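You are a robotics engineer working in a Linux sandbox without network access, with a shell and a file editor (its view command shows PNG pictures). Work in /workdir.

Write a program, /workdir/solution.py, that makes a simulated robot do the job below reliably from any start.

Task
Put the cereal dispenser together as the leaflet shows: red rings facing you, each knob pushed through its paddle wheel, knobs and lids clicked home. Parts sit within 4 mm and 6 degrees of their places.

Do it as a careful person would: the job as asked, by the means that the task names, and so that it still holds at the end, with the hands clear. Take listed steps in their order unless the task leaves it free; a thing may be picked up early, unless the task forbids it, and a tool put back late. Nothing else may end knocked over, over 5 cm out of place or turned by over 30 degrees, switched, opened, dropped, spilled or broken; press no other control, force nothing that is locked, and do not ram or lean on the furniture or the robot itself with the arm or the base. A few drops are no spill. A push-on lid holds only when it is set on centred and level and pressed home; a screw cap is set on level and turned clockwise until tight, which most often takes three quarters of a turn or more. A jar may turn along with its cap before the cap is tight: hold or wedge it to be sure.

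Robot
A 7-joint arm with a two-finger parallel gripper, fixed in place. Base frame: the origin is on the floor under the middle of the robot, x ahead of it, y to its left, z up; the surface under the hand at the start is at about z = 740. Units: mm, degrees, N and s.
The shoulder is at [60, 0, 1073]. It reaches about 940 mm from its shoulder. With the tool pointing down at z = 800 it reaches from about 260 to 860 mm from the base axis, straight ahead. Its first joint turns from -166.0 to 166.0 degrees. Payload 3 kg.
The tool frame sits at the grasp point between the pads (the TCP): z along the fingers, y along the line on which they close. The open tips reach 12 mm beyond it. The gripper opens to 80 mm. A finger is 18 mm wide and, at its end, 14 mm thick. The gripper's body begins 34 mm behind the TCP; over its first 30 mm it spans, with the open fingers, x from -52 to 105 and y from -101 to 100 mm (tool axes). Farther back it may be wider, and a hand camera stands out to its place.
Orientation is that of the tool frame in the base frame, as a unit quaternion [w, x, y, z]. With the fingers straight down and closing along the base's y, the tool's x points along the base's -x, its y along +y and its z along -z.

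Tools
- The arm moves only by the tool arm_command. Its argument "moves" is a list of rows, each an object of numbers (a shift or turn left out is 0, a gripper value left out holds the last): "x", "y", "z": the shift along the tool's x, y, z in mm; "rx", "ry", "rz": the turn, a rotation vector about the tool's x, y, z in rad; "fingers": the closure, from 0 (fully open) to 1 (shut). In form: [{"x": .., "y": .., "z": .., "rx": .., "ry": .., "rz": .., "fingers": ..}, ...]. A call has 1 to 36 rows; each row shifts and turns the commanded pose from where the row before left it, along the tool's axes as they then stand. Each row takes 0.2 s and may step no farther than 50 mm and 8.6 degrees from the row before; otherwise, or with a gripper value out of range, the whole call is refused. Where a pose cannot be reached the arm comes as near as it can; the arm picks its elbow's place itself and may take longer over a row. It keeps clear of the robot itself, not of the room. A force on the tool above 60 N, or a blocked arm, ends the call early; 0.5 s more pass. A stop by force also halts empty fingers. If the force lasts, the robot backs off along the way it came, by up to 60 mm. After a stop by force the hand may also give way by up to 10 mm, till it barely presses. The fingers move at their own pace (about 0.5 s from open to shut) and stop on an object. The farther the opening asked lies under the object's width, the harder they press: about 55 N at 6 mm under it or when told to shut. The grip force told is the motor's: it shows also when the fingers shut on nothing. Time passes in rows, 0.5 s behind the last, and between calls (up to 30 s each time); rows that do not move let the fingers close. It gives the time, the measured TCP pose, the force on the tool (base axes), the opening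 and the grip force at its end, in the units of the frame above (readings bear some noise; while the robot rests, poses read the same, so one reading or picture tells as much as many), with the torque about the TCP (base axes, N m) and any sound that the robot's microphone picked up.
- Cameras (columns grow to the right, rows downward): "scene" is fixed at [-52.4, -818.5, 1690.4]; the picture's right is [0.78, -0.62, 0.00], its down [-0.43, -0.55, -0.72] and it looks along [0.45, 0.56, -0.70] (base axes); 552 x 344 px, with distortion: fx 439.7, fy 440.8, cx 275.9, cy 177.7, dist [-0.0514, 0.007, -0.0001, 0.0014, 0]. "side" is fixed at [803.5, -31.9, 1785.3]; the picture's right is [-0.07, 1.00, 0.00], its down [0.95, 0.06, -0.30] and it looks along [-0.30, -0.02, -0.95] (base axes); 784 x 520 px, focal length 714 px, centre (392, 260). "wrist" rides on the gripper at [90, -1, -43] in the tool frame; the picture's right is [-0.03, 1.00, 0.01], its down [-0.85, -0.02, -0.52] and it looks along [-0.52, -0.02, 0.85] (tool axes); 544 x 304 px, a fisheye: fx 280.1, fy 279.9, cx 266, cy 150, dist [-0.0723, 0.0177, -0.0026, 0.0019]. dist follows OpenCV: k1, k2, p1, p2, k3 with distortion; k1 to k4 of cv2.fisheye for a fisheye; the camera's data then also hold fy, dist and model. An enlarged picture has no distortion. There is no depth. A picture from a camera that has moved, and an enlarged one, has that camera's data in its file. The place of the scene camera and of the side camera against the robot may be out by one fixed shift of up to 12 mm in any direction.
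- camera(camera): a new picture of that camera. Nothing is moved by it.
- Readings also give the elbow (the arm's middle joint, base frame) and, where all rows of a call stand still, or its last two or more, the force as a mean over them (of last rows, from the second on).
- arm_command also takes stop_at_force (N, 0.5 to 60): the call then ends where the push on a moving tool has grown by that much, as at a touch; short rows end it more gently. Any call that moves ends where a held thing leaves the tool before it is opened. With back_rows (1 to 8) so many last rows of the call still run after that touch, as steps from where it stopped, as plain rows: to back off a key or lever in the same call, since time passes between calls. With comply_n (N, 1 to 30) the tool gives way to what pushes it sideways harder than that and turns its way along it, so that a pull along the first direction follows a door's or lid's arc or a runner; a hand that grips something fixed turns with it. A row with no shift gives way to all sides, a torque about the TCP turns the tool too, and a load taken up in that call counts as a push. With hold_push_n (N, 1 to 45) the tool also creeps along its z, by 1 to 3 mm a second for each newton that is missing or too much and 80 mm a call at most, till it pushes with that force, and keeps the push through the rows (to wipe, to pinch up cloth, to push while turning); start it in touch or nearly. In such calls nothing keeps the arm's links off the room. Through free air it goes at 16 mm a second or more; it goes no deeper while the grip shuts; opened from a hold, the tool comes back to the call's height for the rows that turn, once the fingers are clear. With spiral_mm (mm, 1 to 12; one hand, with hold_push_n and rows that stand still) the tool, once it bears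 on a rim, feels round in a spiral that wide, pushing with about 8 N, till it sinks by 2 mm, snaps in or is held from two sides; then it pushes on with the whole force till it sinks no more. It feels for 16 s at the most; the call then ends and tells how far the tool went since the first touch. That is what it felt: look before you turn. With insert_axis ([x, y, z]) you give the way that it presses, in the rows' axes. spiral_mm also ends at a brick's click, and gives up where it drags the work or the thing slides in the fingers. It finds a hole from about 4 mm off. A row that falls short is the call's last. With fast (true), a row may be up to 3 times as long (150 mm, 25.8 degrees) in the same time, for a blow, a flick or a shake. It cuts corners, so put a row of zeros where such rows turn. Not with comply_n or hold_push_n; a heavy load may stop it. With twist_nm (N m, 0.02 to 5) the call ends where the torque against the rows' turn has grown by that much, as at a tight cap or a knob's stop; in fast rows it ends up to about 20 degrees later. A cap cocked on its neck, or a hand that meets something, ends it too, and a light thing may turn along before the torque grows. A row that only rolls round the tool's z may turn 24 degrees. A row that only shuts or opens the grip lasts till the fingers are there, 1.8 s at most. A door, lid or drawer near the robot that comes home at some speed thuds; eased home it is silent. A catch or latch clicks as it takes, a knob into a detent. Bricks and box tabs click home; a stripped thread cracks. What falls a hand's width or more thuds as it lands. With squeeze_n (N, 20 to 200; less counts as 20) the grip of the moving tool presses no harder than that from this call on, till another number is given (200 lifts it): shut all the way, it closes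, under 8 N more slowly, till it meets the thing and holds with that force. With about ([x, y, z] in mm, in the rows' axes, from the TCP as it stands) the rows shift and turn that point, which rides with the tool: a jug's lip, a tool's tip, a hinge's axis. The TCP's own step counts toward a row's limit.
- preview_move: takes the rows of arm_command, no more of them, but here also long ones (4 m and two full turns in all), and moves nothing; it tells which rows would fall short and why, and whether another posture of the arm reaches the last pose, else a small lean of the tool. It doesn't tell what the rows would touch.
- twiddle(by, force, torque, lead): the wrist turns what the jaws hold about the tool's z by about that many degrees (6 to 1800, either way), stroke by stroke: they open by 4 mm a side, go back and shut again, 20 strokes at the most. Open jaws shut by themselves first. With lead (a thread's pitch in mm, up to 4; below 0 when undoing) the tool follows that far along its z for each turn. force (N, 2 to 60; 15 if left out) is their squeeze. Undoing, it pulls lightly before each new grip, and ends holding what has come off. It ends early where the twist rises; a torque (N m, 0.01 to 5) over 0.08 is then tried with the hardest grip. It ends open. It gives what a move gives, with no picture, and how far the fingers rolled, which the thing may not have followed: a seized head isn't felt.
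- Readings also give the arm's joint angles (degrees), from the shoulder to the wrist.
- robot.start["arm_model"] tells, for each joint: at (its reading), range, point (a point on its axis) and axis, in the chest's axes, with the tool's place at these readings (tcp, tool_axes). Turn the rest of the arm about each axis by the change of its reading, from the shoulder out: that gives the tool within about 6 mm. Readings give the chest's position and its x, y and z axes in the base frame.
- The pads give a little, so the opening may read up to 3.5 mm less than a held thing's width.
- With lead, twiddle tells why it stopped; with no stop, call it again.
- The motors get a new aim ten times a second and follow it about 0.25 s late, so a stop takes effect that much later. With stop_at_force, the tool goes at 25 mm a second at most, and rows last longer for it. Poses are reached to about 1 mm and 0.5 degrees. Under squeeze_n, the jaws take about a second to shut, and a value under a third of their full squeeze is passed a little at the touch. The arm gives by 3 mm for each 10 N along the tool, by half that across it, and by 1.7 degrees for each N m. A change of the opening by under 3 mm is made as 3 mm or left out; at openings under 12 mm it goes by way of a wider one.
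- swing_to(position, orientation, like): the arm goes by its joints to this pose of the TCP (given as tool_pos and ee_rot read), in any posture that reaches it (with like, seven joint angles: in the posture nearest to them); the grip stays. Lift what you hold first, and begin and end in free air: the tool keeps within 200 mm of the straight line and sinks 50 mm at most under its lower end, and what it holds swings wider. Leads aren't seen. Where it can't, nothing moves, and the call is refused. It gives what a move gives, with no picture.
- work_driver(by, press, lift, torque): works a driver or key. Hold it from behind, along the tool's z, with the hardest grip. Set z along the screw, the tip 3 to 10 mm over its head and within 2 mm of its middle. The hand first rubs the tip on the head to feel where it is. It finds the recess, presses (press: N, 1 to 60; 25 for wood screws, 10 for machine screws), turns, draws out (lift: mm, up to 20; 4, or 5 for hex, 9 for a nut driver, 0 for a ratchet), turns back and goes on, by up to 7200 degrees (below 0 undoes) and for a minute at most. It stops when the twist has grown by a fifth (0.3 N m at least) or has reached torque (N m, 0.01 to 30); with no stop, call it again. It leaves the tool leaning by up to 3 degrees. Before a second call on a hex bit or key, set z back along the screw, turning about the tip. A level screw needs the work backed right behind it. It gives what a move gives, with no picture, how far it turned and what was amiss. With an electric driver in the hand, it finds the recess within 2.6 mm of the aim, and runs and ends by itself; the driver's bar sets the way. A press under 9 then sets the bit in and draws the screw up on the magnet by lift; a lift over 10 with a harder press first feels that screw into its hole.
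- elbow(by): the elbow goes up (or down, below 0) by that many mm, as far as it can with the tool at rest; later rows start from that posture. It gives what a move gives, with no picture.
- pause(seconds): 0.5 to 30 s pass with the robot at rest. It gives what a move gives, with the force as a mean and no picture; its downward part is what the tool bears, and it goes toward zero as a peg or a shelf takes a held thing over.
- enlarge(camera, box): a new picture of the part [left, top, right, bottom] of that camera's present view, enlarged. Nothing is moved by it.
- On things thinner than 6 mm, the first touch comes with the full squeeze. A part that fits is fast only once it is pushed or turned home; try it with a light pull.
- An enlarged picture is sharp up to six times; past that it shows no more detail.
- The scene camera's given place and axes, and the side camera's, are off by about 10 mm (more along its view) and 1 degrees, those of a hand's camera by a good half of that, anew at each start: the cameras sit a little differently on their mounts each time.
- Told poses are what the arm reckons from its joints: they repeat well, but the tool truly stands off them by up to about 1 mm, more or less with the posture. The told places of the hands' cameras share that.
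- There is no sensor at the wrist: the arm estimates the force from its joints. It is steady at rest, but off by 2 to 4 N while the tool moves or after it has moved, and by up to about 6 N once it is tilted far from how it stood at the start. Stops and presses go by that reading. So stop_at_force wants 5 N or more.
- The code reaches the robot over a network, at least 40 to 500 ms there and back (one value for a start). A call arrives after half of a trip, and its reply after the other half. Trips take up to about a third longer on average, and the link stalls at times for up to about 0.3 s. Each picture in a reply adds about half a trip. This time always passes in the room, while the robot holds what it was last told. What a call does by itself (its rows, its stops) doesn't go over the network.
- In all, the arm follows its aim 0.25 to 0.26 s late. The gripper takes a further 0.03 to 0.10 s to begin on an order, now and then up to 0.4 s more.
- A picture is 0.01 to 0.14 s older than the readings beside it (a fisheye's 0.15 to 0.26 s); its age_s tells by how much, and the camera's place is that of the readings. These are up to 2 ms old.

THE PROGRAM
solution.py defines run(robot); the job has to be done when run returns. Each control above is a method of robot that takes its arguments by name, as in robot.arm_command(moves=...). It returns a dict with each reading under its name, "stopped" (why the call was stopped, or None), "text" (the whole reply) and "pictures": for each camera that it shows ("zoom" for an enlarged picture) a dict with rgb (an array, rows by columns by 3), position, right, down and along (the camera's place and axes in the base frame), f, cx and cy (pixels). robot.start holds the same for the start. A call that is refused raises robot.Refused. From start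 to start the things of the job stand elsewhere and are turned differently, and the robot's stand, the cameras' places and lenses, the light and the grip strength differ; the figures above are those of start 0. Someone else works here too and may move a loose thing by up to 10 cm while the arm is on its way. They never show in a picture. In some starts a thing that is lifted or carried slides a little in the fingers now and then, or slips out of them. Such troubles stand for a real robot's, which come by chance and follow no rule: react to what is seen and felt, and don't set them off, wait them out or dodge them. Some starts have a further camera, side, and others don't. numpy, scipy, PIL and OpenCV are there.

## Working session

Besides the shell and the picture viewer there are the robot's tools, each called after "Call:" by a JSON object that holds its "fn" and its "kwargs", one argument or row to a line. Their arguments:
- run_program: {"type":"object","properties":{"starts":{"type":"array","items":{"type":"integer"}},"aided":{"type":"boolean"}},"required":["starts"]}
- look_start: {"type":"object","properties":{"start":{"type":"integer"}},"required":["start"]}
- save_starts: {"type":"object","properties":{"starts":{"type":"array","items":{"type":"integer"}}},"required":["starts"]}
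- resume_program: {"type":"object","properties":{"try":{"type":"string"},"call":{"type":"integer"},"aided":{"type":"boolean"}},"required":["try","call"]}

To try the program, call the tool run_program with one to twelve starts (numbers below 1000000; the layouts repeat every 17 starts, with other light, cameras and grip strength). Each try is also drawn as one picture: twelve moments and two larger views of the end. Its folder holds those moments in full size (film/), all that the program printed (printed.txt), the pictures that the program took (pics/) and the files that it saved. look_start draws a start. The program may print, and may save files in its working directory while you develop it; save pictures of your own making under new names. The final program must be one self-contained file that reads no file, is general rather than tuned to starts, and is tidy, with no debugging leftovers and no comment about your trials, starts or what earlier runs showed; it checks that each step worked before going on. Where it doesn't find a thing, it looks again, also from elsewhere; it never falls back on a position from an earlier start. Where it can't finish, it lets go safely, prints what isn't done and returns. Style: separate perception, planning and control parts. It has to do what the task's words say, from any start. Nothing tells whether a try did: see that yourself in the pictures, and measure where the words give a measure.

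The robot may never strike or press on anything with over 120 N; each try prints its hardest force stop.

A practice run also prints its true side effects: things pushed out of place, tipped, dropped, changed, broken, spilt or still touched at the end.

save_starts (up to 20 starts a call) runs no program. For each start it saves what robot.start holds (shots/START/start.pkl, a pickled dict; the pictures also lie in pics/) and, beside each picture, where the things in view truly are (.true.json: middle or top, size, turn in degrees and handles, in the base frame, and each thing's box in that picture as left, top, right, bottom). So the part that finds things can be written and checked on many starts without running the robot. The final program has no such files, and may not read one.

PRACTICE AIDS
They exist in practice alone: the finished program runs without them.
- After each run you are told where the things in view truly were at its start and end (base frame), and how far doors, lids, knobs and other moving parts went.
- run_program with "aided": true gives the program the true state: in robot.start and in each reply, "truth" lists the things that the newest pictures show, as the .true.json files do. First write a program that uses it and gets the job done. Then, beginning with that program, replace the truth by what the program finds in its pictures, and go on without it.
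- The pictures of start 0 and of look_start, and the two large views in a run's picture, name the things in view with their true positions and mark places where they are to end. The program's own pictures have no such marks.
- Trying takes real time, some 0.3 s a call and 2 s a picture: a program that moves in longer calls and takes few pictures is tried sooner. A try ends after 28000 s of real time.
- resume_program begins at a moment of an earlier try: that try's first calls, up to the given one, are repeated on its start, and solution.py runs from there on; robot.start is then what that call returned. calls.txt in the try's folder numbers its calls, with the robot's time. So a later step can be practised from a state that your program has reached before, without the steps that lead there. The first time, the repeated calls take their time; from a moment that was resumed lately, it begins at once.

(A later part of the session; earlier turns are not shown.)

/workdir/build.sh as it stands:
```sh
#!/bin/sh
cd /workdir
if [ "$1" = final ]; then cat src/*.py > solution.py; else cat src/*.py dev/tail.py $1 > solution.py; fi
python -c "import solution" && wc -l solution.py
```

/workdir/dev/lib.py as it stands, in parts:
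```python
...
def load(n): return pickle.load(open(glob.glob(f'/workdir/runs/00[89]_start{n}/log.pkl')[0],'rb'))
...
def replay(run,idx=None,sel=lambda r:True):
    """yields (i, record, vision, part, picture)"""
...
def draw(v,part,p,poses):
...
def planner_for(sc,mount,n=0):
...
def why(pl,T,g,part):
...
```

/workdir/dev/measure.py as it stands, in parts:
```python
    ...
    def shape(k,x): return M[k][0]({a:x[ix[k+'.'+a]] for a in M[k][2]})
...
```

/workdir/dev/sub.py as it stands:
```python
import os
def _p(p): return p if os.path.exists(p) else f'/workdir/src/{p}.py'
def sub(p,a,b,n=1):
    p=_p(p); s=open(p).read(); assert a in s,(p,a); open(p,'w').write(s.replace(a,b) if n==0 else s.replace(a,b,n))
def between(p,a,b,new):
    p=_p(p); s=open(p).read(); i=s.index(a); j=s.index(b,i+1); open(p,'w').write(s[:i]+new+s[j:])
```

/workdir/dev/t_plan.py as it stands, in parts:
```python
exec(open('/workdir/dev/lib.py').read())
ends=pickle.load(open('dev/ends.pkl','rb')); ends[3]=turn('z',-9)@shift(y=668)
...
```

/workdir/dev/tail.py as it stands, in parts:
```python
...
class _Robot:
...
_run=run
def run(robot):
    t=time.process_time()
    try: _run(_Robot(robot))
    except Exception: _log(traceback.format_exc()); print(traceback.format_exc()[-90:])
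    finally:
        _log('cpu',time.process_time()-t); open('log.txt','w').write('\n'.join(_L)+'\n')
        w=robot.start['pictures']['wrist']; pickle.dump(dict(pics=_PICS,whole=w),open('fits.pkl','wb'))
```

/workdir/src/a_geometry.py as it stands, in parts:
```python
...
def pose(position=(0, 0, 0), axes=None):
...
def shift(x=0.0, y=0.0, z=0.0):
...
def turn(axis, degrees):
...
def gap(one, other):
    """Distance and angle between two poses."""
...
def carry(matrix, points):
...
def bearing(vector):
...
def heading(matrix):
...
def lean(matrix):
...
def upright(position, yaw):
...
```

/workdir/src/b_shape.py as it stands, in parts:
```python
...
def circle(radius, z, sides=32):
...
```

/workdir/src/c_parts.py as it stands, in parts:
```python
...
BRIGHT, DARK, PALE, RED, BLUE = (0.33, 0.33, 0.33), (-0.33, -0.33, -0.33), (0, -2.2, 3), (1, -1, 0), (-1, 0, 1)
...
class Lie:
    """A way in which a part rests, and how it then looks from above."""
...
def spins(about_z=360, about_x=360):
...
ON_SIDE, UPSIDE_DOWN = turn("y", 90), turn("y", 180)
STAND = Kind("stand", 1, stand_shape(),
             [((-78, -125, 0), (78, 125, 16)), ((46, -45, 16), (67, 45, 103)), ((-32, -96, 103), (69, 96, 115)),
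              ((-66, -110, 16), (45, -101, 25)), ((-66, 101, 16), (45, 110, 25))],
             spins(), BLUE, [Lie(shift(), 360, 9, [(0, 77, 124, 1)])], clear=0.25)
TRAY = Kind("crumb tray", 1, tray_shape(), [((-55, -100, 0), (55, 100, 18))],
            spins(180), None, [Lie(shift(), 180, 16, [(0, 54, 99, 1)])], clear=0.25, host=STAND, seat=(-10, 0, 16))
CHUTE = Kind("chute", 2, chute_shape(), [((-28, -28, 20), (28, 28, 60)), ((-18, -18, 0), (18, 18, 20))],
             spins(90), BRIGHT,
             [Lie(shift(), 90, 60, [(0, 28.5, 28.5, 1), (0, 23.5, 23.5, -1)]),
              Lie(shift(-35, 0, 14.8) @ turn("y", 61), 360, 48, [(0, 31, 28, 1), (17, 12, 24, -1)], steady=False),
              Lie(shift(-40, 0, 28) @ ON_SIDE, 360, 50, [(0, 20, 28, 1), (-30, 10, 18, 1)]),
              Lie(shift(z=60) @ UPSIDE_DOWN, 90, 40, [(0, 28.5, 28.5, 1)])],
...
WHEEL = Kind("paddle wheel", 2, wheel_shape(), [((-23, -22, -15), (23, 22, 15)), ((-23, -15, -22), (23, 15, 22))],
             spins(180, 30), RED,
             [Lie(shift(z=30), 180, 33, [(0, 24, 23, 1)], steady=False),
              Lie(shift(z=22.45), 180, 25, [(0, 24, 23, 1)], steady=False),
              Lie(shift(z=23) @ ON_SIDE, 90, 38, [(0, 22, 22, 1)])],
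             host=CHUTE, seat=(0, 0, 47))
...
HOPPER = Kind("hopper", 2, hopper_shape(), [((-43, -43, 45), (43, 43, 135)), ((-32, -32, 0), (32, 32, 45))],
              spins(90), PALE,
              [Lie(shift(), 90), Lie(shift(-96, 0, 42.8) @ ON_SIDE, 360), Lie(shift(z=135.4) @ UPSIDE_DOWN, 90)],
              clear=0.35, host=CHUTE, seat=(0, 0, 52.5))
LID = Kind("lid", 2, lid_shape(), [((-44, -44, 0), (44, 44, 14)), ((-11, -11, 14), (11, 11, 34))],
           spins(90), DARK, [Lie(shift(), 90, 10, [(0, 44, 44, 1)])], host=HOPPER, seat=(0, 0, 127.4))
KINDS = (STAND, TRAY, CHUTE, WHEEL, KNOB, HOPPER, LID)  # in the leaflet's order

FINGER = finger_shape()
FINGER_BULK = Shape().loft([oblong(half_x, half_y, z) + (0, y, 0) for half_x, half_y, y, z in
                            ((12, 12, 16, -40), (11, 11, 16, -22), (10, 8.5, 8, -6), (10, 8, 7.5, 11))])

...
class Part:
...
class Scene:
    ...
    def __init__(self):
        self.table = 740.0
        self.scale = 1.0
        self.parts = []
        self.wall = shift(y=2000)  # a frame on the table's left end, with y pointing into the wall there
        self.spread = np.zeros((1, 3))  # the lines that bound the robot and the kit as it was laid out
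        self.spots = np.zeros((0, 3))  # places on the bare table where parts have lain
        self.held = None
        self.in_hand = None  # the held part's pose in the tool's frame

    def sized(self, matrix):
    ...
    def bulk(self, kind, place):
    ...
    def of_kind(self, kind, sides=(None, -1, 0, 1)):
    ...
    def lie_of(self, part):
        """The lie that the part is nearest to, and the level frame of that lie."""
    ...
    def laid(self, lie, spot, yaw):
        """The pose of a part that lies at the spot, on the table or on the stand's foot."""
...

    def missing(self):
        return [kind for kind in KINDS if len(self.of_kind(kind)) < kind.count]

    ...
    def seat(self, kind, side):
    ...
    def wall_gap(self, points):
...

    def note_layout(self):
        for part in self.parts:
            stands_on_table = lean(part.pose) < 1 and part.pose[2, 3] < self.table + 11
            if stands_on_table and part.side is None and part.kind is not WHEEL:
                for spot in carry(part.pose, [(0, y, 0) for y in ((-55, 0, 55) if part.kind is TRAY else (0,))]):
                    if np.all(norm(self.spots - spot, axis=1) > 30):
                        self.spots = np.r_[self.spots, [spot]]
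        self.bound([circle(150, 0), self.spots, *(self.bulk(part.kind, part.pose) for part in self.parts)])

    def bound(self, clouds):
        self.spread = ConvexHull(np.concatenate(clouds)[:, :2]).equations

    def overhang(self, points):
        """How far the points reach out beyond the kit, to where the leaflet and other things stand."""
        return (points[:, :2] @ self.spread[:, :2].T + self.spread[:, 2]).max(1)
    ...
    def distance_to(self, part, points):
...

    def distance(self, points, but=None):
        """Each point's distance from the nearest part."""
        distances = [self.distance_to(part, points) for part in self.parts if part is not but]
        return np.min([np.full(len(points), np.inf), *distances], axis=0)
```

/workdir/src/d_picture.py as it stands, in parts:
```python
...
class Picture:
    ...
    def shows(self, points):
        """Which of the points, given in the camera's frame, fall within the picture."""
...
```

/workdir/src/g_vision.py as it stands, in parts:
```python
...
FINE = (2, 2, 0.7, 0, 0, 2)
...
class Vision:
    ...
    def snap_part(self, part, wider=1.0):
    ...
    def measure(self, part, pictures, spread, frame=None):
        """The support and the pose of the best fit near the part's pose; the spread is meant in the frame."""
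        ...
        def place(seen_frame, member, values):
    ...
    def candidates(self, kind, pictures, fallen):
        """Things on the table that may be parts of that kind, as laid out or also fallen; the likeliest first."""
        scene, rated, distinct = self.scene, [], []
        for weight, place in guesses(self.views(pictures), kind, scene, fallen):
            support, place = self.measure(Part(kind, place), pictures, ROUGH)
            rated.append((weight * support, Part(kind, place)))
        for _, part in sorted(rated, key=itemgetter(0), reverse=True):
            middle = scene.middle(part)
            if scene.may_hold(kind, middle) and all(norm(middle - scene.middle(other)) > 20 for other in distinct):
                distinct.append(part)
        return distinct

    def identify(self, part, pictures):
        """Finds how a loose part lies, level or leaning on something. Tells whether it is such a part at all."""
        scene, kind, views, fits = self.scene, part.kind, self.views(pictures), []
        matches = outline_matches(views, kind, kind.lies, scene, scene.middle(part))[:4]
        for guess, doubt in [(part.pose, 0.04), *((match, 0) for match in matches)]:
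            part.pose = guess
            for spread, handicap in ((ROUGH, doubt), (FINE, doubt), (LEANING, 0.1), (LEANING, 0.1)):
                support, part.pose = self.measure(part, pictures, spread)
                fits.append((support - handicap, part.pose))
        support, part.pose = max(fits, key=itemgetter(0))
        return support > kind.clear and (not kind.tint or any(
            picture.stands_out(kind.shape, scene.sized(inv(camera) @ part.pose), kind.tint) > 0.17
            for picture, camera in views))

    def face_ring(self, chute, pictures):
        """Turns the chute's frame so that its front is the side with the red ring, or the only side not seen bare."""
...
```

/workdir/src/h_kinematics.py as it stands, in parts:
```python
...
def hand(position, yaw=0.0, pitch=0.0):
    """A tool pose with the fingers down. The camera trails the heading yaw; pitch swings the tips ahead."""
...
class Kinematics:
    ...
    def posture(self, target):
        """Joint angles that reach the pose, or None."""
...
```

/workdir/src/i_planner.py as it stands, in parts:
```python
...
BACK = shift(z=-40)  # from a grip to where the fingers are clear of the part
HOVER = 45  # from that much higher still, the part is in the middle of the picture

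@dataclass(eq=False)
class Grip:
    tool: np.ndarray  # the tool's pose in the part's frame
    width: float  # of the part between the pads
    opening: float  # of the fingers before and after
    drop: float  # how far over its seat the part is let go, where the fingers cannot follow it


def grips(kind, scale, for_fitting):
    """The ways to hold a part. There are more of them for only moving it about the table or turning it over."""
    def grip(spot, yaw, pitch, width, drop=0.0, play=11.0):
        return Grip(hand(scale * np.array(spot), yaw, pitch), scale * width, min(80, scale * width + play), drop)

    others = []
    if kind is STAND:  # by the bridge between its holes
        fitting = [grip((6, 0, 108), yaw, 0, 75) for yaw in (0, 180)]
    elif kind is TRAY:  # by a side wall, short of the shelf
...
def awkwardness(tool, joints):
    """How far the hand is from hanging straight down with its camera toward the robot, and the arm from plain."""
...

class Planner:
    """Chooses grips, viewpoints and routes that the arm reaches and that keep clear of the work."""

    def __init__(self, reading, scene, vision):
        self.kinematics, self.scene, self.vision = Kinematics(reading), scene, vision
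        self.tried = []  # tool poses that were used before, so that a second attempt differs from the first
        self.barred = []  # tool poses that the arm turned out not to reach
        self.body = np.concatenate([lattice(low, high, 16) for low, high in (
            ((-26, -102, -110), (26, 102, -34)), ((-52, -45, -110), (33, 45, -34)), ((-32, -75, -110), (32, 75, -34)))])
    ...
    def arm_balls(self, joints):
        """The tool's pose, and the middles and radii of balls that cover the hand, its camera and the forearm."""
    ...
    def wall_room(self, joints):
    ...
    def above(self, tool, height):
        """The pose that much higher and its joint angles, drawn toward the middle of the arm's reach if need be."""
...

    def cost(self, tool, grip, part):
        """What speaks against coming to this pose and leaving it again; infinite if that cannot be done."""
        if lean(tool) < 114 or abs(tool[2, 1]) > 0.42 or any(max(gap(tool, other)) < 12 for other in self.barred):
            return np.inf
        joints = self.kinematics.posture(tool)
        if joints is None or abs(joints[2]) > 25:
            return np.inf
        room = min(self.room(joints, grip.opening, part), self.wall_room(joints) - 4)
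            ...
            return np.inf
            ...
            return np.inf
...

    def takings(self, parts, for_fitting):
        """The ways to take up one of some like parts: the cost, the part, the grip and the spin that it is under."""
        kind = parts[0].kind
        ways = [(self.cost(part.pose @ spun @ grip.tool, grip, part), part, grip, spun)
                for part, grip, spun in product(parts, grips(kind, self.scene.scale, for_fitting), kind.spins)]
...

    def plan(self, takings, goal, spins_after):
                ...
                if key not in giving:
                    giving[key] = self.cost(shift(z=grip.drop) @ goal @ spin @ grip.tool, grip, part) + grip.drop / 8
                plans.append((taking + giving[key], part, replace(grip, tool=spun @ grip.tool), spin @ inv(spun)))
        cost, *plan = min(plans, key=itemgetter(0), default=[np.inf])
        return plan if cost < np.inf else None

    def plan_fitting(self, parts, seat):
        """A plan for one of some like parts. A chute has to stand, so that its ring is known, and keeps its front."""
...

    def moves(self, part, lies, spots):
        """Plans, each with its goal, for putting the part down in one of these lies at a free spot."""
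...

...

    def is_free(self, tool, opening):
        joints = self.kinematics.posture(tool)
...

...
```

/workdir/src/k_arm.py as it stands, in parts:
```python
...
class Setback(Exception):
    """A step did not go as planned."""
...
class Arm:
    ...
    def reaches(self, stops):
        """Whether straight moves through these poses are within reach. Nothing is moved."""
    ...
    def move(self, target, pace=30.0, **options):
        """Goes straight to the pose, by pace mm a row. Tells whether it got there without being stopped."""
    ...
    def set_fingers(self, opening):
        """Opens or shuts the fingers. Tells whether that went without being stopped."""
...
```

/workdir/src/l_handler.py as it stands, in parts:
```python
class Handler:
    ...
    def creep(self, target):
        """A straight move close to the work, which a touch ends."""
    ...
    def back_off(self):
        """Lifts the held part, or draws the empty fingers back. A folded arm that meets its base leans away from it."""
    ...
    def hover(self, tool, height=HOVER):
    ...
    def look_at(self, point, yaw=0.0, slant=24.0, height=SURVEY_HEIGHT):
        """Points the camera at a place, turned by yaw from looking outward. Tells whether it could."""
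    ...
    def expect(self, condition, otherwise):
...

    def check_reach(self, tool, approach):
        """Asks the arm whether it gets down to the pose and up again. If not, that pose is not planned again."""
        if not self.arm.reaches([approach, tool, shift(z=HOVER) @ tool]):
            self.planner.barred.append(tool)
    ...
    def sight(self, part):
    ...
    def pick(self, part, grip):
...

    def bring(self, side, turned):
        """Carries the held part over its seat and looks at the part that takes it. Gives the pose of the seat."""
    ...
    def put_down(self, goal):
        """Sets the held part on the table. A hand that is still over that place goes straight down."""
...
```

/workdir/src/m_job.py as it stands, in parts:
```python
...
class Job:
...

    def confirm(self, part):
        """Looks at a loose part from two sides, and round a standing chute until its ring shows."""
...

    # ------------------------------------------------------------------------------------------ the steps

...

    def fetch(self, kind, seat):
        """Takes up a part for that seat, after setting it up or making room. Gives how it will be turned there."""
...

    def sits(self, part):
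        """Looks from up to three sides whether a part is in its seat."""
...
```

```bash
cd /workdir && cat > /tmp/e.py <<'EOF'
exec(open('/workdir/dev/sub.py').read())
# ---- plausibility
sub('c_parts', '''    def missing(self):
''', '''    def can_be(self, part):
        """Whether a loose part's pose is possible: not sunk into the table, nor into the stand unless it goes there."""
        middle = self.middle(part)
        core = middle + 0.8 * (self.bulk(part.kind, part.pose) - middle)
        return (carry(self.sized(part.pose), part.kind.shape.triangles)[..., 2].min() > self.table - 6
                and (part.kind.host is STAND or self.distance_to(self.of_kind(STAND)[0], core).min() > 0))

    def missing(self):
''')
sub('g_vision', '''            rated.append((weight * support, Part(kind, place)))
''', '''            rated.append((weight * support * scene.can_be(Part(kind, place)), Part(kind, place)))
''')
sub('g_vision', 'fits.append((support - handicap, part.pose))', 'fits.append((support * scene.can_be(part) - handicap, part.pose))')
# ---- spots keep their heading
sub('c_parts', "self.spots = np.zeros((0, 3))  # places on the bare table where parts have lain", "self.spots = []  # level frames on the bare table where parts have lain")
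between('c_parts', '    def note_layout', '    def bound', '''    def note_layout(self):
        for part in self.parts:
            stands_on_table = lean(part.pose) < 1 and part.pose[2, 3] < self.table + 11
            if stands_on_table and part.side is None and part.kind is not WHEEL:
                for spot in (part.pose @ shift(y=y) for y in ((0, -55, 55) if part.kind is TRAY else (0,))):
                    if self.off_spots(spot) > 30:
                        self.spots.append(spot)
        self.bound([circle(150, 0), *(spot[None, :3, 3] for spot in self.spots),
                    *(self.bulk(part.kind, part.pose) for part in self.parts)])

    def off_spots(self, place):
        return min((norm(spot[:2, 3] - place[:2, 3]) for spot in self.spots), default=np.inf)

''')
# ---- the lid's lies
sub('c_parts', '''           spins(90), DARK, [Lie(shift(), 90, 10, [(0, 44, 44, 1)])], host=HOPPER, seat=(0, 0, 127.4))
''', '''           spins(90), DARK,
           [Lie(shift(), 90, 10, [(0, 44, 44, 1)]),
            Lie(shift(z=33.9) @ turn("y", 211.7), 360, 28, [(-5, 38.5, 44, 1)], steady=False),
            Lie(shift(z=34) @ UPSIDE_DOWN, 90, 25, [(0, 44, 44, 1)], steady=False)],
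           host=HOPPER, seat=(0, 0, 127.4))
''')
between('i_planner', '    def moves(self', '    def is_free', '''    def moves(self, part, lies, count):
        """Plans, each with its goal, for putting the part down in these lies at so many of the best free spots."""
        def demerit(spot):
            reach = norm(spot[:2, 3])
            return abs(reach - 520) / 3 + 2 * max(420 - reach, 0) - scene.distance(spot[None, :3, 3], part)[0]

        def free_goals(lie, spot):
            yaws = [*(bearing(spot[:, 3]) - 25 - np.arange(0, lie.symmetry, 45)), heading(spot)]
            goals = [scene.laid(lie, spot[:, 3], yaw) for yaw in yaws if lie.steady]
            return [goal for goal in goals if scene.distance(scene.bulk(part.kind, goal), part).min() > margin]

        scene, takings = self.scene, self.takings([part], False) if lies else []
        margin = 8 if part.kind is TRAY else 25
        for lie in lies:
            free = filter(None, (free_goals(lie, spot) for spot in sorted(scene.spots, key=demerit)))
            for goal in chain(*islice(free, count)):
                if plan := self.plan(takings, goal, lambda _: part.kind.spins):
                    yield plan, goal

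    def plan_making_room(self, wanted, seat):
        """A move that sets a fallen part up, or frees a hemmed-in one: it or a neighbour goes where another was."""
        def lies_from(part, as_it_is):
            return part.kind.lies[:part.kind.lies.index(scene.lie_of(part)[0]) + as_it_is]

        scene, fallback = self.scene, None
        gaps = {part: scene.distance_to(part, scene.bulk(wanted.kind, wanted.pose)).min() - (part is wanted)
                for part in scene.parts if part.side is None}
        for part in sorted((part for part in gaps if gaps[part] < 120), key=gaps.get):
            for plan, goal in self.moves(part, lies_from(part, True), 6):
                fallback = fallback or (plan, goal)
                origin, part.pose = part.pose, goal
                helps = self.plan_fitting([wanted], seat) or any(self.moves(wanted, lies_from(wanted, False), 2))
                part.pose = origin
                if helps:
                    return plan, goal
        return fallback

    def plan_tipping(self, lid):
        """A stroke of the shut fingers for a lid that lies on its handle, where it is too wide to grip; or None.

        The stroke lifts the lid over its low edge. If there is no room for that, it presses another edge down.
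        """
        def cost(stroke):
            return max(self.cost(tool, POKE, lid) for tool in (stroke[0], stroke[-1]))

        scene, (lie, lying), rated = self.scene, self.scene.lie_of(lid), []
        for yaw, pitch in product((0, 180, 90, -90), (55, 45, 35)):
            floor = upright(lying[:3, 3], heading(lying) + yaw)
            hinge = floor @ shift(28.3 * scene.scale)
            angles, radii = np.radians(np.linspace(22, 112, 9)), scene.scale * np.linspace(69, 79, 9)
            lift = [hinge @ hand((-radius * np.cos(angle), 0, radius * np.sin(angle)), 180, -pitch) @ shift(-9, 0, -11)
                    for angle, radius in zip(angles, radii)]
            lift.insert(0, lift[0] @ BACK)
            landing = hinge @ shift(52 * scene.scale)
            room = scene.distance(scene.bulk(LID, landing), lid).min()
            demerit = cost(lift[1:]) + (55 - pitch) / 4 + max(0, 12 - room) + scene.off_spots(landing) / 30
            if yaw == 0 and lie is LID.lies[1]:
                rated.append((demerit, lift))
            else:
                press = min(([hinge @ hand((3, 0, z), way) for z in (80, 22)] for way in range(0, 360, 90)), key=cost)
                rated.append((demerit + 3 + cost(press) / 2, press))
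        demerit, stroke = min(rated, key=itemgetter(0))
        return stroke if demerit < np.inf else None

''')
sub('i_planner', '''def grips(kind, scale, for_fitting):''', '''POKE = Grip(shift(), 0, 0, 0)  # the shut fingers, to push with


def grips(kind, scale, for_fitting):''')
sub('l_handler', '''    def bring(self, side, turned):''', '''    def poke(self, part, stroke):
        """Takes the shut fingers through the poses of a stroke against the part, until they meet something firm."""
        arm, before = self.arm, part.pose
        self.planner.tried.append(stroke[-1])
        self.hover(stroke[0])
        self.sight(part)
        stroke = [part.pose @ inv(before) @ tool for tool in stroke]
        self.check_reach(stroke[-1], *stroke[:2])
        arm.set_fingers(0)
        self.creep(stroke[0])
        all(arm.move(tool, pace=4, stop_at_force=7) for tool in stroke[1:])
        self.back_off()

    def bring(self, side, turned):''')
sub('l_handler', '''    def check_reach(self, tool, approach):''', '''    def check_reach(self, tool, *approach):''')
sub('l_handler', 'self.arm.reaches([approach, tool,', 'self.arm.reaches([*approach, tool,')
between('m_job', '    def fetch(self', '    def sits', '''    def rearrange(self, part, seat):
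        """Turns a fallen part over, or moves it or a neighbour aside. Tells whether there was a way to."""
        handler = self.handler
        if part.kind is LID and lean(part.pose) > 90 and (stroke := self.planner.plan_tipping(part)):
            handler.poke(part, stroke)
            part.pose = pose((stroke[-1][:3, 3] - part.pose[:3, 3]) * (1, 1, 0)) @ part.pose
        elif move := self.planner.plan_making_room(part, seat):
            (part, grip, turned), spot = move
            handler.pick(part, grip)
            handler.put_down(spot @ turned)
        else:
            return False
        self.arm.set_fingers(80)
        handler.expect(self.confirm(part), f"the {part.kind.name} is not where it was put")
        return True

    def fetch(self, kind, seat):
        """Takes up a part for that seat, and gives how it will be turned there. What is out of reach is sought anew."""
        loose = self.scene.of_kind(kind, [None])
        for _ in range(8):
            with suppress(OutOfReach):
                if plan := self.planner.plan_fitting(loose, seat):
                    self.handler.pick(*plan[:2])
                    return plan[2]
                if not any(self.rearrange(part, seat) for part in loose):
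                    break
        self.scene.parts = [part for part in self.scene.parts if part not in loose]
        raise Setback(f"the {kind.name} cannot be reached")

''')
EOF
python /tmp/e.py && cat > /tmp/t.py <<'EOF'
exec(open('/workdir/dev/lib.py').read())
def pair(run,a):
    R=list(replay(run,idx=[a,a+1])); _,r,v,part,_=R[1]; v.scene.parts.remove(part); part.pose=r['before']; return v,part,[x[4] for x in R]
v,part,P=pair('040_start120',75); print('ghost',v.identify(part,P),part.pose[:3,3])
for a in (149,153):
    v,part,P=pair('040_start119',a); ok=v.identify(part,P); lie,fr=v.scene.lie_of(part); print('lid',ok,part.pose[:3,3],LID.lies.index(lie),heading(fr),lean(fr),v.measure(part,P,FINE)[0])
cv2.imwrite('/tmp/m.png',cv2.resize(np.hstack([draw(v,part,p,[part.pose]) for p in P]),None,fx=.7,fy=.7))
sc=v.scene; sc.parts.append(part); sc.spots=[upright((596,-340,740),0),upright((450,-330,740),0),upright((430,-100,740),0)]; sc.note_layout(); pl=planner_for(sc,v.mount)
t=time.time(); s=pl.plan_tipping(part); print(time.time()-t,[ (T[:3,3].round().tolist(),round(lean(T))) for T in s or []])
# tray
i,r,v,part,p=next(replay('040_start121',idx=[21])); sc=v.scene; sc.note_layout(); spots=sc.spots
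i,r,v,part,p=next(replay('040_start121',idx=[47])); sc=v.scene; sc.spots=spots; sc.note_layout(); pl=planner_for(sc,v.mount)
m=pl.plan_making_room(sc.of_kind(TRAY)[0],sc.seat(TRAY,0)@shift(-50)); print(m[0][0].kind.name,m[1][:3,3],heading(m[1]))
EOF
python /tmp/t.py
```

```text
ghost False [745.04 181.94 856.37]
lid True [ 525.94 -285.66  780.3 ] 1 -98.62739824963249 14.632413418840073 0.8268557118641957
lid True [ 520.46 -288.84  774.1 ] 1 -100.47916887729293 8.537736462515939e-07 0.6264365243110099
1.5142431259155273 [([526.0, -258.0, 820.0], 180), ([526.0, -258.0, 762.0], 180)]
crumb tray [341.12 238.17 736.25] 15.419526032998318
```

View /tmp/m.png

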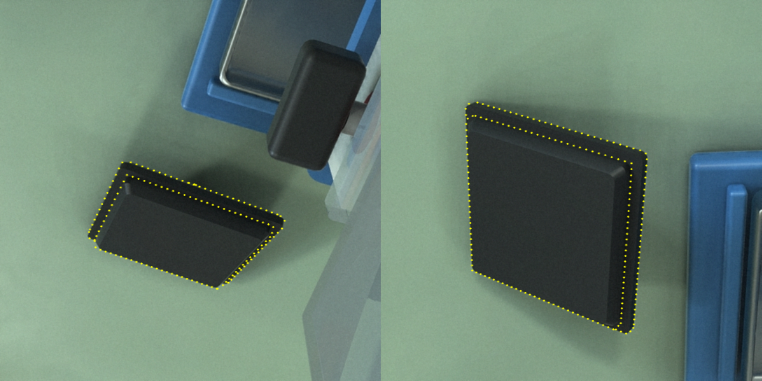

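```bash
cd /workdir; cat > /tmp/t2.py <<'EOF'
exec(open('/workdir/dev/lib.py').read())
_,r,v,part,p=next(replay('040_start119',idx=[154])); sc=v.scene
part.pose=sc.laid(LID.lies[1],np.array([520.5,-288.8]),-100.5); sc.spots=[upright((596,-340,740),0)]; sc.note_layout(); pl=planner_for(sc,v.mount)
lying=sc.lie_of(part)[1]
for yaw,pitch in product((0,90,-90,180),(55,45,35,25)):
    hinge=upright(lying[:3,3],heading(lying)+yaw)@shift(28.3)
    o=[]
    for a,rad in ((22,69),(112,79)):
        T=hinge@hand((-rad*np.cos(np.radians(a)),0,rad*np.sin(np.radians(a))),180,-pitch)@shift(-9,0,-11)
        q=pl.kinematics.posture(T); o+=[round(T[2,3]-sc.table),why(pl,T,POKE,part),round(pl.cost(T,POKE,part),1),None if q is None else q[[2,4,5]].round()]
    print(yaw,pitch,*o)
EOF
python /tmp/t2.py
```

```text
0 55 25 body-stand+body- tray+body-chute+block-stand+block- tray+cam-stand+cam-opper+cam- knob+arm-stand+arm-opper+arm-opper+arm-chute+arm-wheel+arm-wheel+arm- knob+arm- knob+arm-chute+block-table inf [ -4. -77.  55.] 72 arm-stand+arm-opper+arm-opper+arm-chute+arm-wheel+arm- knob inf [ -3. -84.  52.]
0 45 27 body-stand+body- tray+body-chute+block-stand+block- tray+cam-opper+cam- knob+arm-stand+arm-opper+arm-opper+arm-chute+arm-wheel+arm-wheel+arm- knob+arm- knob+arm-chute inf [ -4. -74.  45.] 75 arm-opper inf [ -3. -78.  42.]
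0 35 30 body-stand+body-chute+block- tray+block-chute+arm-stand+arm-opper+arm-opper+arm-chute+arm-wheel+arm-lid+arm- knob inf [ -4. -67.  35.] 77 arm-opper inf [ -3. -68.  34.]
0 25 32 body-stand+body-chute+block-stand+block-chute+arm-stand+arm-opper+arm-chute+arm-wheel+arm- knob inf [ -4. -56.  27.] 79 arm-opper inf [ -4. -52.  27.]
90 55 25 block-table 19.2 [  0. 145.  44.] 72 body-stand inf [ -0. 145.  33.]
90 45 27 ok 14.1 [ -2. 142.  31.] 75 body-stand inf [ -2. 136.  20.]
90 35 30 ok 12.5 [ -3. 133.  18.] 77 body-stand inf [  7. -44. -21.]
90 25 32 ok 7.1 [  7. -36. -19.] 79 body-stand inf [22. -6. -4.]
-90 55 25 body-stand+body- tray+arm-opper+block-table inf [ -1. -12. 113.] 72 body-stand+arm-opper inf [ -1. -14.  96.]
-90 45 27 body- tray+arm-opper inf [ -1. -10.  94.] 75 body-stand+arm-opper inf [ -1. -13.  84.]
-90 35 30 body-stand+arm-opper inf [-1. -9. 79.] 77 arm-opper inf [ -1. -11.  71.]
-90 25 32 body-stand+arm-opper inf [-1. -8. 64.] 79 arm-opper inf [ -1. -10.  58.]
180 55 25 block-table 17.2 [ 3. 38. 80.] 72 ok 10.0 [ 3. 45. 75.]
180 45 27 ok 11.2 [ 3. 35. 70.] 75 ok inf [ 2. 42. 65.]
180 35 30 ok 8.8 [ 3. 32. 59.] 77 cam-opper inf [ 2. 38. 55.]
180 25 32 ok 6.6 [ 2. 27. 48.] 79 cam-opper+cam-chute+arm-opper inf [ 2. 32. 46.]
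```

```bash
cd /workdir && cat > /tmp/e.py <<'EOF'
exec(open('/workdir/dev/sub.py').read())
sub('i_planner', '''POKE = Grip(shift(), 0, 0, 0)  # the shut fingers, to push with
''', '''@dataclass
class Stroke:
    """A push with the fingertips."""
    tools: list  # the poses through which the tool goes
    opening: float
    outcome: np.ndarray  # about where the part will then lie
''')
between('i_planner', '    def cost(self, tool, grip, part)', '    def takings', '''    def cost(self, tool, opening, part):
        """What speaks against coming to this pose and leaving it again; infinite if that cannot be done."""
        if lean(tool) < 114 or abs(tool[2, 1]) > 0.42 or any(max(gap(tool, other)) < 12 for other in self.barred):
            return np.inf
        joints = self.kinematics.posture(tool)
        if joints is None or abs(joints[2]) > 25:
            return np.inf
        room = min(self.room(joints, opening, part), self.wall_room(joints) - 4)
        ways = map(self.kinematics.posture, (shift(z=HOVER) @ tool, tool @ BACK))
        if room < 1 or any(way is None or self.room(way, opening, part) < 1 for way in ways):
            return np.inf
        if self.above(tool @ BACK, HOVER)[0] is None:
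            return np.inf
        overhang = self.scene.overhang(self.arm_balls(joints)[1]).max()
        repeats = sum(max(gap(tool, other)) < 8 for other in self.tried)
        return awkwardness(tool, joints) + max(0, 16 - room) / 3 + max(0, overhang - 30) / 30 + 2 * repeats

''')
sub('i_planner', 'self.cost(part.pose @ spun @ grip.tool, grip, part)', 'self.cost(part.pose @ spun @ grip.tool, grip.opening, part)')
sub('i_planner', '''                    giving[key] = self.cost(shift(z=grip.drop) @ goal @ spin @ grip.tool, grip, part) + grip.drop / 8
''', '''                    tool = shift(z=grip.drop) @ goal @ spin @ grip.tool
                    giving[key] = self.cost(tool, grip.opening, part) + grip.drop / 8
''')
sub('i_planner', '''                plans.append((taking + giving[key], part, replace(grip, tool=spun @ grip.tool), spin @ inv(spun)))
        cost, *plan = min(plans, key=itemgetter(0), default=[np.inf])
        return plan if cost < np.inf else None
''', '''                plans.append((taking + giving[key], (part, replace(grip, tool=spun @ grip.tool), spin @ inv(spun))))
        return cheapest(plans)
''')
sub('i_planner', '''class Planner:''', '''def strain(place):
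    """How far a place on the table is from where the arm works with ease."""
    reach = norm(place[:2, 3])
    return abs(reach - 520) / 3 + 2 * max(420 - reach, 0)


def cheapest(rated):
    """Of some plans, each with its cost before it, the best one that can be done; or None."""
    cost, plan = min(rated, key=itemgetter(0), default=(np.inf, None))
    return plan if cost < np.inf else None


class Planner:''')
sub('i_planner', '''            reach = norm(spot[:2, 3])
            return abs(reach - 520) / 3 + 2 * max(420 - reach, 0) - scene.distance(spot[None, :3, 3], part)[0]
''', '''            return strain(spot) - scene.distance(spot[None, :3, 3], part)[0]
''')
sub('i_planner', 'if scene.distance(scene.bulk(part.kind, goal), part).min() > margin]', 'if scene.room_for(part, goal) > margin]')
sub('c_parts', '''    def distance(self, points, but=None):''', '''    def room_for(self, part, place):
        """How far the part, at that pose, would be from the others and from the wall."""
        points = self.bulk(part.kind, place)
        return min(self.distance(points, part).min(), self.wall_gap(points).min())

    def distance(self, points, but=None):''')
between('i_planner', '    def plan_tipping', '    def is_free', '''    def stroke_cost(self, stroke, part):
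        if self.scene.room_for(part, stroke.outcome) < 3:
            return np.inf
        return (max(self.cost(stroke.tools[end], stroke.opening, part) for end in (0, -1))
                + self.scene.off_spots(stroke.outcome) / 20)

    def plan_tipping(self, lid):
        """A stroke for a lid that lies on its handle, where it is too wide to grip; or None.

        The stroke lifts the lid over its low edge. If there is no room for that, it presses another edge down.
        """
        scene, (lie, lying), rated = self.scene, self.scene.lie_of(lid), []
        for yaw, pitch in product((0, 180, 90, -90), (50, 42, 34)):
            hinge = upright(lying[:3, 3], heading(lying) + yaw) @ shift(28.3 * scene.scale)
            tips = [carry(turn("y", angle), (-radius * scene.scale, 0, 0))
                    for angle, radius in np.linspace((22, 69), (112, 79), 9)]
            stroke = Stroke([hinge @ hand(tip, 180, -pitch) @ shift(-9, 0, -11) for tip in tips], 0,
                            hinge @ shift(52 * scene.scale))
            cost = self.stroke_cost(stroke, lid) + (50 - pitch) / 3
            if yaw or lie is not LID.lies[1]:
                presses = [Stroke([hinge @ hand((3, 0, z), way) for z in (75, 22)], 0, lid.pose)
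                           for way in range(0, 360, 90)]
                stroke = cheapest((self.stroke_cost(press, lid), press) for press in presses)
                cost += 4 if stroke else np.inf
            rated.append((cost, stroke))
        return cheapest(rated)

    def plan_raking(self, part):
        """A stroke that slides a low part, which cannot be gripped where it lies, toward open ground; or None."""
        scene, rated = self.scene, []
        height = max(15, scene.top(part) - scene.table - 24)
        for yaw, way, pitch in product(range(0, 360, 30), (0, 180), (0, 20, -20)) if height < 80 else ():
            frame = upright((*scene.middle(part)[:2], scene.table), yaw)
            plan = carry(inv(frame), scene.bulk(part.kind, part.pose))
            tools = [frame @ hand((plan[:, 0].min() + ahead, 0, height + abs(pitch) / 8), way, pitch)
                     for ahead in (-20, 65)]
            stroke = Stroke(tools, 0.35 * np.ptp(plan[:, 1]), pose(75 * frame[:3, 0]) @ part.pose)
            if scene.room_for(part, pose(30 * frame[:3, 0]) @ part.pose) > 0:
                gain = min(scene.room_for(part, stroke.outcome), 120) - strain(stroke.outcome)
                rated.append((self.stroke_cost(stroke, part) - gain / 8, stroke))
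        return cheapest(rated)

''')
between('l_handler', '    def poke', '    def bring', '''    def poke(self, part, stroke):
        """Takes the fingers through a stroke against the part, unless they meet something firm."""
        arm, before = self.arm, part.pose
        self.planner.tried.append(stroke.tools[0])
        arm.set_fingers(80)
        self.hover(stroke.tools[0] @ BACK)
        self.sight(part)
        tools = [part.pose @ inv(before) @ tool for tool in stroke.tools]
        self.check_reach(tools[0], tools[0] @ BACK)
        arm.set_fingers(stroke.opening)
        self.creep(tools[0] @ BACK)
        all(arm.move(tool, pace=4, stop_at_force=8) for tool in tools)
        part.pose = stroke.outcome
        self.back_off()

''')
sub('l_handler', '''    def check_reach(self, tool, *approach):''', '''    def check_reach(self, tool, approach):''')
sub('l_handler', 'self.arm.reaches([*approach, tool,', 'self.arm.reaches([approach, tool,')
between('m_job', '    def rearrange', '    def fetch', '''    def rearrange(self, part, seat):
        """Turns a fallen part over, or moves it or a neighbour aside. Tells whether there was a way to."""
        handler, planner = self.handler, self.planner
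        on_handle = part.kind is LID and lean(part.pose) > 90
        if not on_handle and (move := planner.plan_making_room(part, seat)):
            (part, grip, turned), spot = move
            handler.pick(part, grip)
            handler.put_down(spot @ turned)
        elif stroke := on_handle and planner.plan_tipping(part) or planner.plan_raking(part):
            handler.poke(part, stroke)
        else:
            return False
        self.arm.set_fingers(80)
        handler.expect(self.confirm(part), f"the {part.kind.name} is not where it was put")
        return True

''')
sub('i_planner', '''                fallback = fallback or (plan, goal)
''', '''                if not fallback and scene.room_for(part, goal) > gaps[part] + 25 and gaps[part] < 60:
                    fallback = plan, goal
''')
between('m_job', '    def confirm', '    # ------------------------------------------------------------------------------------------ the steps', '''    def confirm(self, part, again=True):
        """Looks at a loose part from two sides, and round a standing chute until its ring shows.

        If the part turns out to lie well off the middle of the pictures, they are taken again.
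        """
        middle, top = self.scene.middle(part), self.scene.top(part) - self.scene.table
        looks = (self.vision.snap_part(part, 1.3) for yaw in (-55, 15, 100, -125, 170)
                 if self.handler.look_at(middle, yaw, 30, max(340, top + 220)))
        pictures = list(islice(looks, 2))
        if not (pictures and self.vision.identify(part, pictures)):
            return False
        if again and norm(self.scene.middle(part) - middle) > 30:
            return self.confirm(part, again=False)
        if part.kind is CHUTE and lean(part.pose) < 45:
            return self.vision.face_ring(part, chain(pictures, looks))
        return True

''')
EOF
python /tmp/e.py; cat dev/x_drop.py
```

```text
# ---- experiment: let one part fall, recover it, stop
_DROP=dict(done=False)
_pick=Handler.pick
def _p(self,part,grip):
    _pick(self,part,grip)
    if part.kind is _KIND and not _DROP['done']:
        _DROP['done']=True; rng=np.random.default_rng(int(self.arm.pose[0,3]*10))
        self.arm.move(shift(z=rng.uniform(20,50))@self.arm.aim@turn('y',rng.uniform(*_TILT))@turn('z',rng.uniform(-40,40)))
        self.arm.set_fingers(80); self.arm.move(shift(z=40)@self.arm.aim); self.arm.set_fingers(0); self.check_hold()
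Handler.pick=_p
_todo=Job.still_to_do
Job.still_to_do=lambda self:[(k,s) for k,s in _todo(self) if k in _STEPS]
```

```bash
cd /workdir && cat > dev/resume.py <<'EOF'
# resume.py RUN OVERLAY_INDEX -> /tmp/x.py preloading the scene known at that picture (for resume_program)
exec(open('/workdir/dev/lib.py').read())
run,idx=sys.argv[1],int(sys.argv[2]); d=pickle.load(open(f'/workdir/runs/{run}/fits.pkl','rb'))['pics']
parts=lambda r:[(n,P.tolist(),s) for n,P,s in r['others']]+[(r['kind'],r['found'].tolist(),0 if r['kind']=='stand' else None)]
first=next(r for r in d if len(r['others'])==11); r=d[idx]
w=[l.split() for l in open(f'/workdir/runs/{run}/log.txt') if l.startswith('wall')][0]
st=pickle.load(open('/workdir/shots/0/start.pkl','rb'))
open('/tmp/x.py','w').write(f'''
_ji=Job.__init__
def _j(self,robot):
    robot.start=dict(robot.start,pictures=robot.camera(camera="wrist")["pictures"]); robot.start.setdefault("arm_model",{st["arm_model"]!r})
    _ji(self,robot); sc=self.scene; K={{k.name:k for k in KINDS}}
    sc.scale={r["scale"]}; sc.table={r["table"]}; self.vision.mount=np.array({r["mount"].tolist()}); sc.wall=turn("z",{w[1]})@shift(y={w[3]})
    sc.parts=[Part(K[n],np.array(P),s) for n,P,s in {parts(first)}]; sc.note_layout()
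    sc.parts=[Part(K[n],np.array(P),s) for n,P,s in {parts(r)}]; self.stand=sc.of_kind(STAND)[0]
Job.__init__=_j
''')
EOF
python dev/resume.py 040_start119 147 && ./build.sh /tmp/x.py
```

```text
2001 solution.py
```

Call:
{"fn": "resume_program", "kwargs": {
  "try": "040_start119",
  "call": 676
}}

```text
start 119: the program crashed; ended at 2467 s after 565 calls; force stops 0; side effects: none; picture: runs/044_start119/film.png
truly, at the start (base frame, mm): dispenser stand middle [599.0, -103.0, 798.0], turned -96.0 degrees; crumb tray middle [417.0, -48.0, 749.0], turned 81.0 degrees; chute middle [417.0, 179.0, 770.0], turned -95.0 degrees; paddle wheel middle [549.0, 245.0, 770.0], turned 87.0 degrees; clear hopper middle [658.0, 156.0, 808.0], turned -23.0 degrees; chute middle [461.0, 256.0, 770.0], turned -74.0 degrees; paddle wheel middle [544.0, 165.0, 770.0], turned 87.0 degrees; clear hopper middle [669.0, 302.0, 808.0], turned 43.0 degrees; wing knob middle [389.0, -242.0, 748.0], turned -118.0 degrees; square lid middle [595.0, -339.0, 757.0], turned -96.0 degrees; wing knob middle [317.0, -316.0, 748.0], turned -92.0 degrees; square lid middle [425.0, -343.0, 757.0], turned -105.0 degrees; wheel rest middle [547.0, 205.0, 746.0], turned -93.0 degrees
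truly, at the end (base frame, mm): dispenser stand middle [599.0, -103.0, 798.0], turned -96.0 degrees; crumb tray middle [589.0, -100.0, 765.0], turned 84.0 degrees; chute middle [596.0, -159.0, 865.0], turned -96.0 degrees; paddle wheel middle [608.0, -47.0, 882.0], turned 83.0 degrees; clear hopper middle [707.0, -178.0, 852.0], turned 174.0 degrees; chute middle [607.0, -47.0, 865.0], turned -97.0 degrees; paddle wheel middle [597.0, -159.0, 882.0], turned 84.0 degrees; clear hopper middle [606.0, -47.0, 956.0], turned -97.0 degrees; wing knob middle [589.0, -45.0, 882.0], turned -97.0 degrees; square lid middle [579.0, -296.0, 759.0], turned -121.0 degrees; wing knob middle [578.0, -157.0, 882.0], turned -96.0 degrees; square lid middle [606.0, -47.0, 1033.0], turned -7.0 degrees
Setback: the lid cannot be reached.
Setback: not found: hopper.
Setback: not found: hopper.
Not done: hopper (right), lid (right).
Traceback (most recent call last):
  File "solution.py", line 1992, in run
    w=robot.start['pictures']['wrist']; pickle.dump(dict(pics=_PICS,whole=w),open('fits.pkl','wb'))
      ~~~~~~~~~~~~~~~~~~~~~~~^^^^^^^^^
KeyError: 'wrist'
```

```bash
cd /workdir && python - <<'EOF'
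exec(open('/workdir/dev/sub.py').read())
sub('dev/tail.py','    try: _run(_Robot(robot))','    robot=_Robot(robot)\n    try: _run(robot)')
EOF
grep -n 'poke\|^!!\|id lid True\|stopped\|thud\| o[0-9]* hopper\| o[0-9]* lid sup 0.[5-9]' runs/044_start119/log.txt | head -48 | cut -c1-175
```

```text
5:    o1 hopper sup 0.53 [-2.8 -0.8  0.9 -0.6  1.3 -0.8] at [ 594.9 -160.1  889. ] -6.4
22:    o5 lid sup 0.60 [ 0. -0.  0. -0.  0.  0.] at [ 520.7 -289.3  774.7] 79.6
23:   id lid True lie 1 lean 0 floor 0
25:  46 t1394 rearrange/poke arm_c  [435.1, -266.0, 1031.1] F [0.8, 0.6, 1.5] w 79.6  
28:    o6 lid sup 0.65 [ 0.1 -1.2  1.1 -0.   0.   0. ] at [ 519.6 -288.4  773.8] 79.6
29:  52 t1408 rearrange/poke arm_c  [436.5, -283.7, 859.0] F [-0.1, -1.1, 1.8] w 33.7 q3=24 
30:  53 t1412 poke/creep arm_c stop8 [435.6, -281.7, 812.9] F [0.1, -0.7, 2.0] w 33.7 q3=30 
31:  54 t1414 rearrange/poke arm_c stop8 [448.5, -281.8, 775.5] F [0.3, -0.9, 1.6] w 33.7 q3=34 
32:  55 t1420 rearrange/poke arm_c stop8 [532.5, -283.2, 776.2] F [-1.1, 0.0, 0.2] w 33.7  the forearm leant on something, up to 6 N
33:  56 t1421 poke/back_off arm_c  [519.1, -282.0, 813.2] F [1.2, -1.2, 0.2] w 33.7  the forearm leant on something, up to 7 N
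42:    o8 lid sup 0.61 [ 0. -0.  0.  0. -0.  0.] at [ 575.  -303.4  775.1] 58.9
43:   id lid True lie 1 lean 0 floor 1
44:!! SETBACK install/fetch the lid cannot be reached
51:    o10 hopper sup 0.12 [ 4.  -0.1  3.9  0.6 -1.4  2.1] at [ 601.4 -160.   892. ] -3.7
53:    o11 hopper sup 0.43 [ 5.5 -6.  -3.5 -0.7 -3.8  0.2] at [ 602.3 -166.   884.6] -5.5
55:    o12 hopper sup 0.39 [ 3.1 -5.1  5.9 -1.1 -3.8  1.2] at [ 600.  -164.9  894. ] -4.6
58:    o14 hopper sup 0.22 [-0. -0. -0.  0.  0.  0.] at [ 609.4 -156.1  888. ] -4.8
81:    o16 hopper sup 0.31 [ 0.  0.  0.  0.  0. -0.] at [ 181.8 -415.2  740.7] 78.8
85:    o18 hopper sup 0.29 [ 0. -0. -0. -0.  0.  0.] at [ 200.6 -233.3  783.2] -101.5
89:    o20 hopper sup 0.21 [-0.  0.  0. -0. -0. -0.] at [ 769.9 -264.9  876.5] -94.5
97:    o22 hopper sup 0.25 [ 0. -0.  0.  0.  0.  0.] at [549.2 194.1 740. ] -3.1
101:    o24 hopper sup 0.29 [ 0. -0.  0. -0.  0.  0.] at [327.4 194.5 783.6] 168.2
107:    o26 lid sup 0.64 [ 0. -0.  0.  0.  0. -0.] at [ 574.7 -303.3  775.3] 59.0
108:   id lid True lie 1 lean 0 floor 1
132:    o28 hopper sup 0.29 [-0.  0.  0.  0.  0.  0.] at [ 763.7 -311.6  740.1] 85.9
136:    o30 hopper sup 0.23 [ 0.  0.  0. -0.  0. -0.] at [ 238.7 -125.5  876.1] -101.1
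140:    o32 hopper sup 0.46 [ 0. -0.  0.  0.  0. -0.] at [277.2  49.  740.1] 78.6
146:    o34 hopper sup 0.25 [-0. -0.  0.  0.  0. -0.] at [ 772.3 -268.9  875.7] -93.0
153:    o36 hopper sup 0.28 [ 0.  0.  0.  0.  0. -0.] at [408.6 303.7 739.7] 78.8
178:    o38 hopper sup 0.23 [-0. -0.  0.  0.  0.  0.] at [206.9 301.3 740.2] 78.6
183:    o40 hopper sup 0.31 [ 0.  0.  0. -0.  0.  0.] at [ 220.5 -194.6  783.6] 78.9
187:    o42 hopper sup 0.37 [-0.  0.  0.  0.  0. -0.] at [ 161.3 -230.4  740.1] -12.0
191:    o44 hopper sup 0.25 [ 0.  0.  0. -0.  0.  0.] at [ 108.  -211.7  783.2] -11.1
198:    o46 hopper sup 0.18 [ 0. -0.  0. -0.  0. -0.] at [255.5 240.9 783.2] 79.2
203:    o48 hopper sup 0.30 [ 0.  0.  0. -0.  0.  0.] at [ 197.6 -201.5  783.1] -100.9
205:!! SETBACK take_stock/find_parts not found: hopper
213:    o51 lid sup 0.63 [ 0. -0.  0.  0. -0.  0.] at [ 574.8 -303.4  775. ] 59.0
214:   id lid True lie 1 lean 0 floor 1
236:    o53 hopper sup 0.25 [ 0.  0.  0.  0.  0. -0.] at [ 190.  -365.1  783.1] -100.5
240:    o55 hopper sup 0.30 [ 0. -0.  0.  0.  0.  0.] at [ 764.  -311.6  740.2] -4.1
244:    o57 hopper sup 0.29 [ 0.  0. -0. -0.  0.  0.] at [  95.  -243.9  784.2] -11.2
248:    o59 hopper sup 0.33 [-0. -0.  0.  0.  0.  0.] at [265.7  76.1 740. ] 78.7
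252:    o61 hopper sup 0.26 [ 0. -0.  0.  0.  0.  0.] at [546.7 155.5 740.1] -4.2
279:    o63 hopper sup 0.29 [ 0. -0.  0.  0.  0.  0.] at [408.4 303.2 739.8] 78.9
287:    o65 hopper sup 0.27 [-0. -0.  0.  0.  0. -0.] at [215.5 328.2 740.1] 78.7
292:    o67 hopper sup 0.23 [ 0.  0.  0. -0. -0. -0.] at [ 238.5 -125.6  876.5] -101.6
298:    o69 hopper sup 0.35 [-0.  0.  0.  0.  0. -0.] at [244.  320.8 740.1] 78.7
302:    o71 hopper sup 0.34 [ 0. -0.  0.  0.  0.  0.] at [251.9 117.9 740.1] -11.6
```

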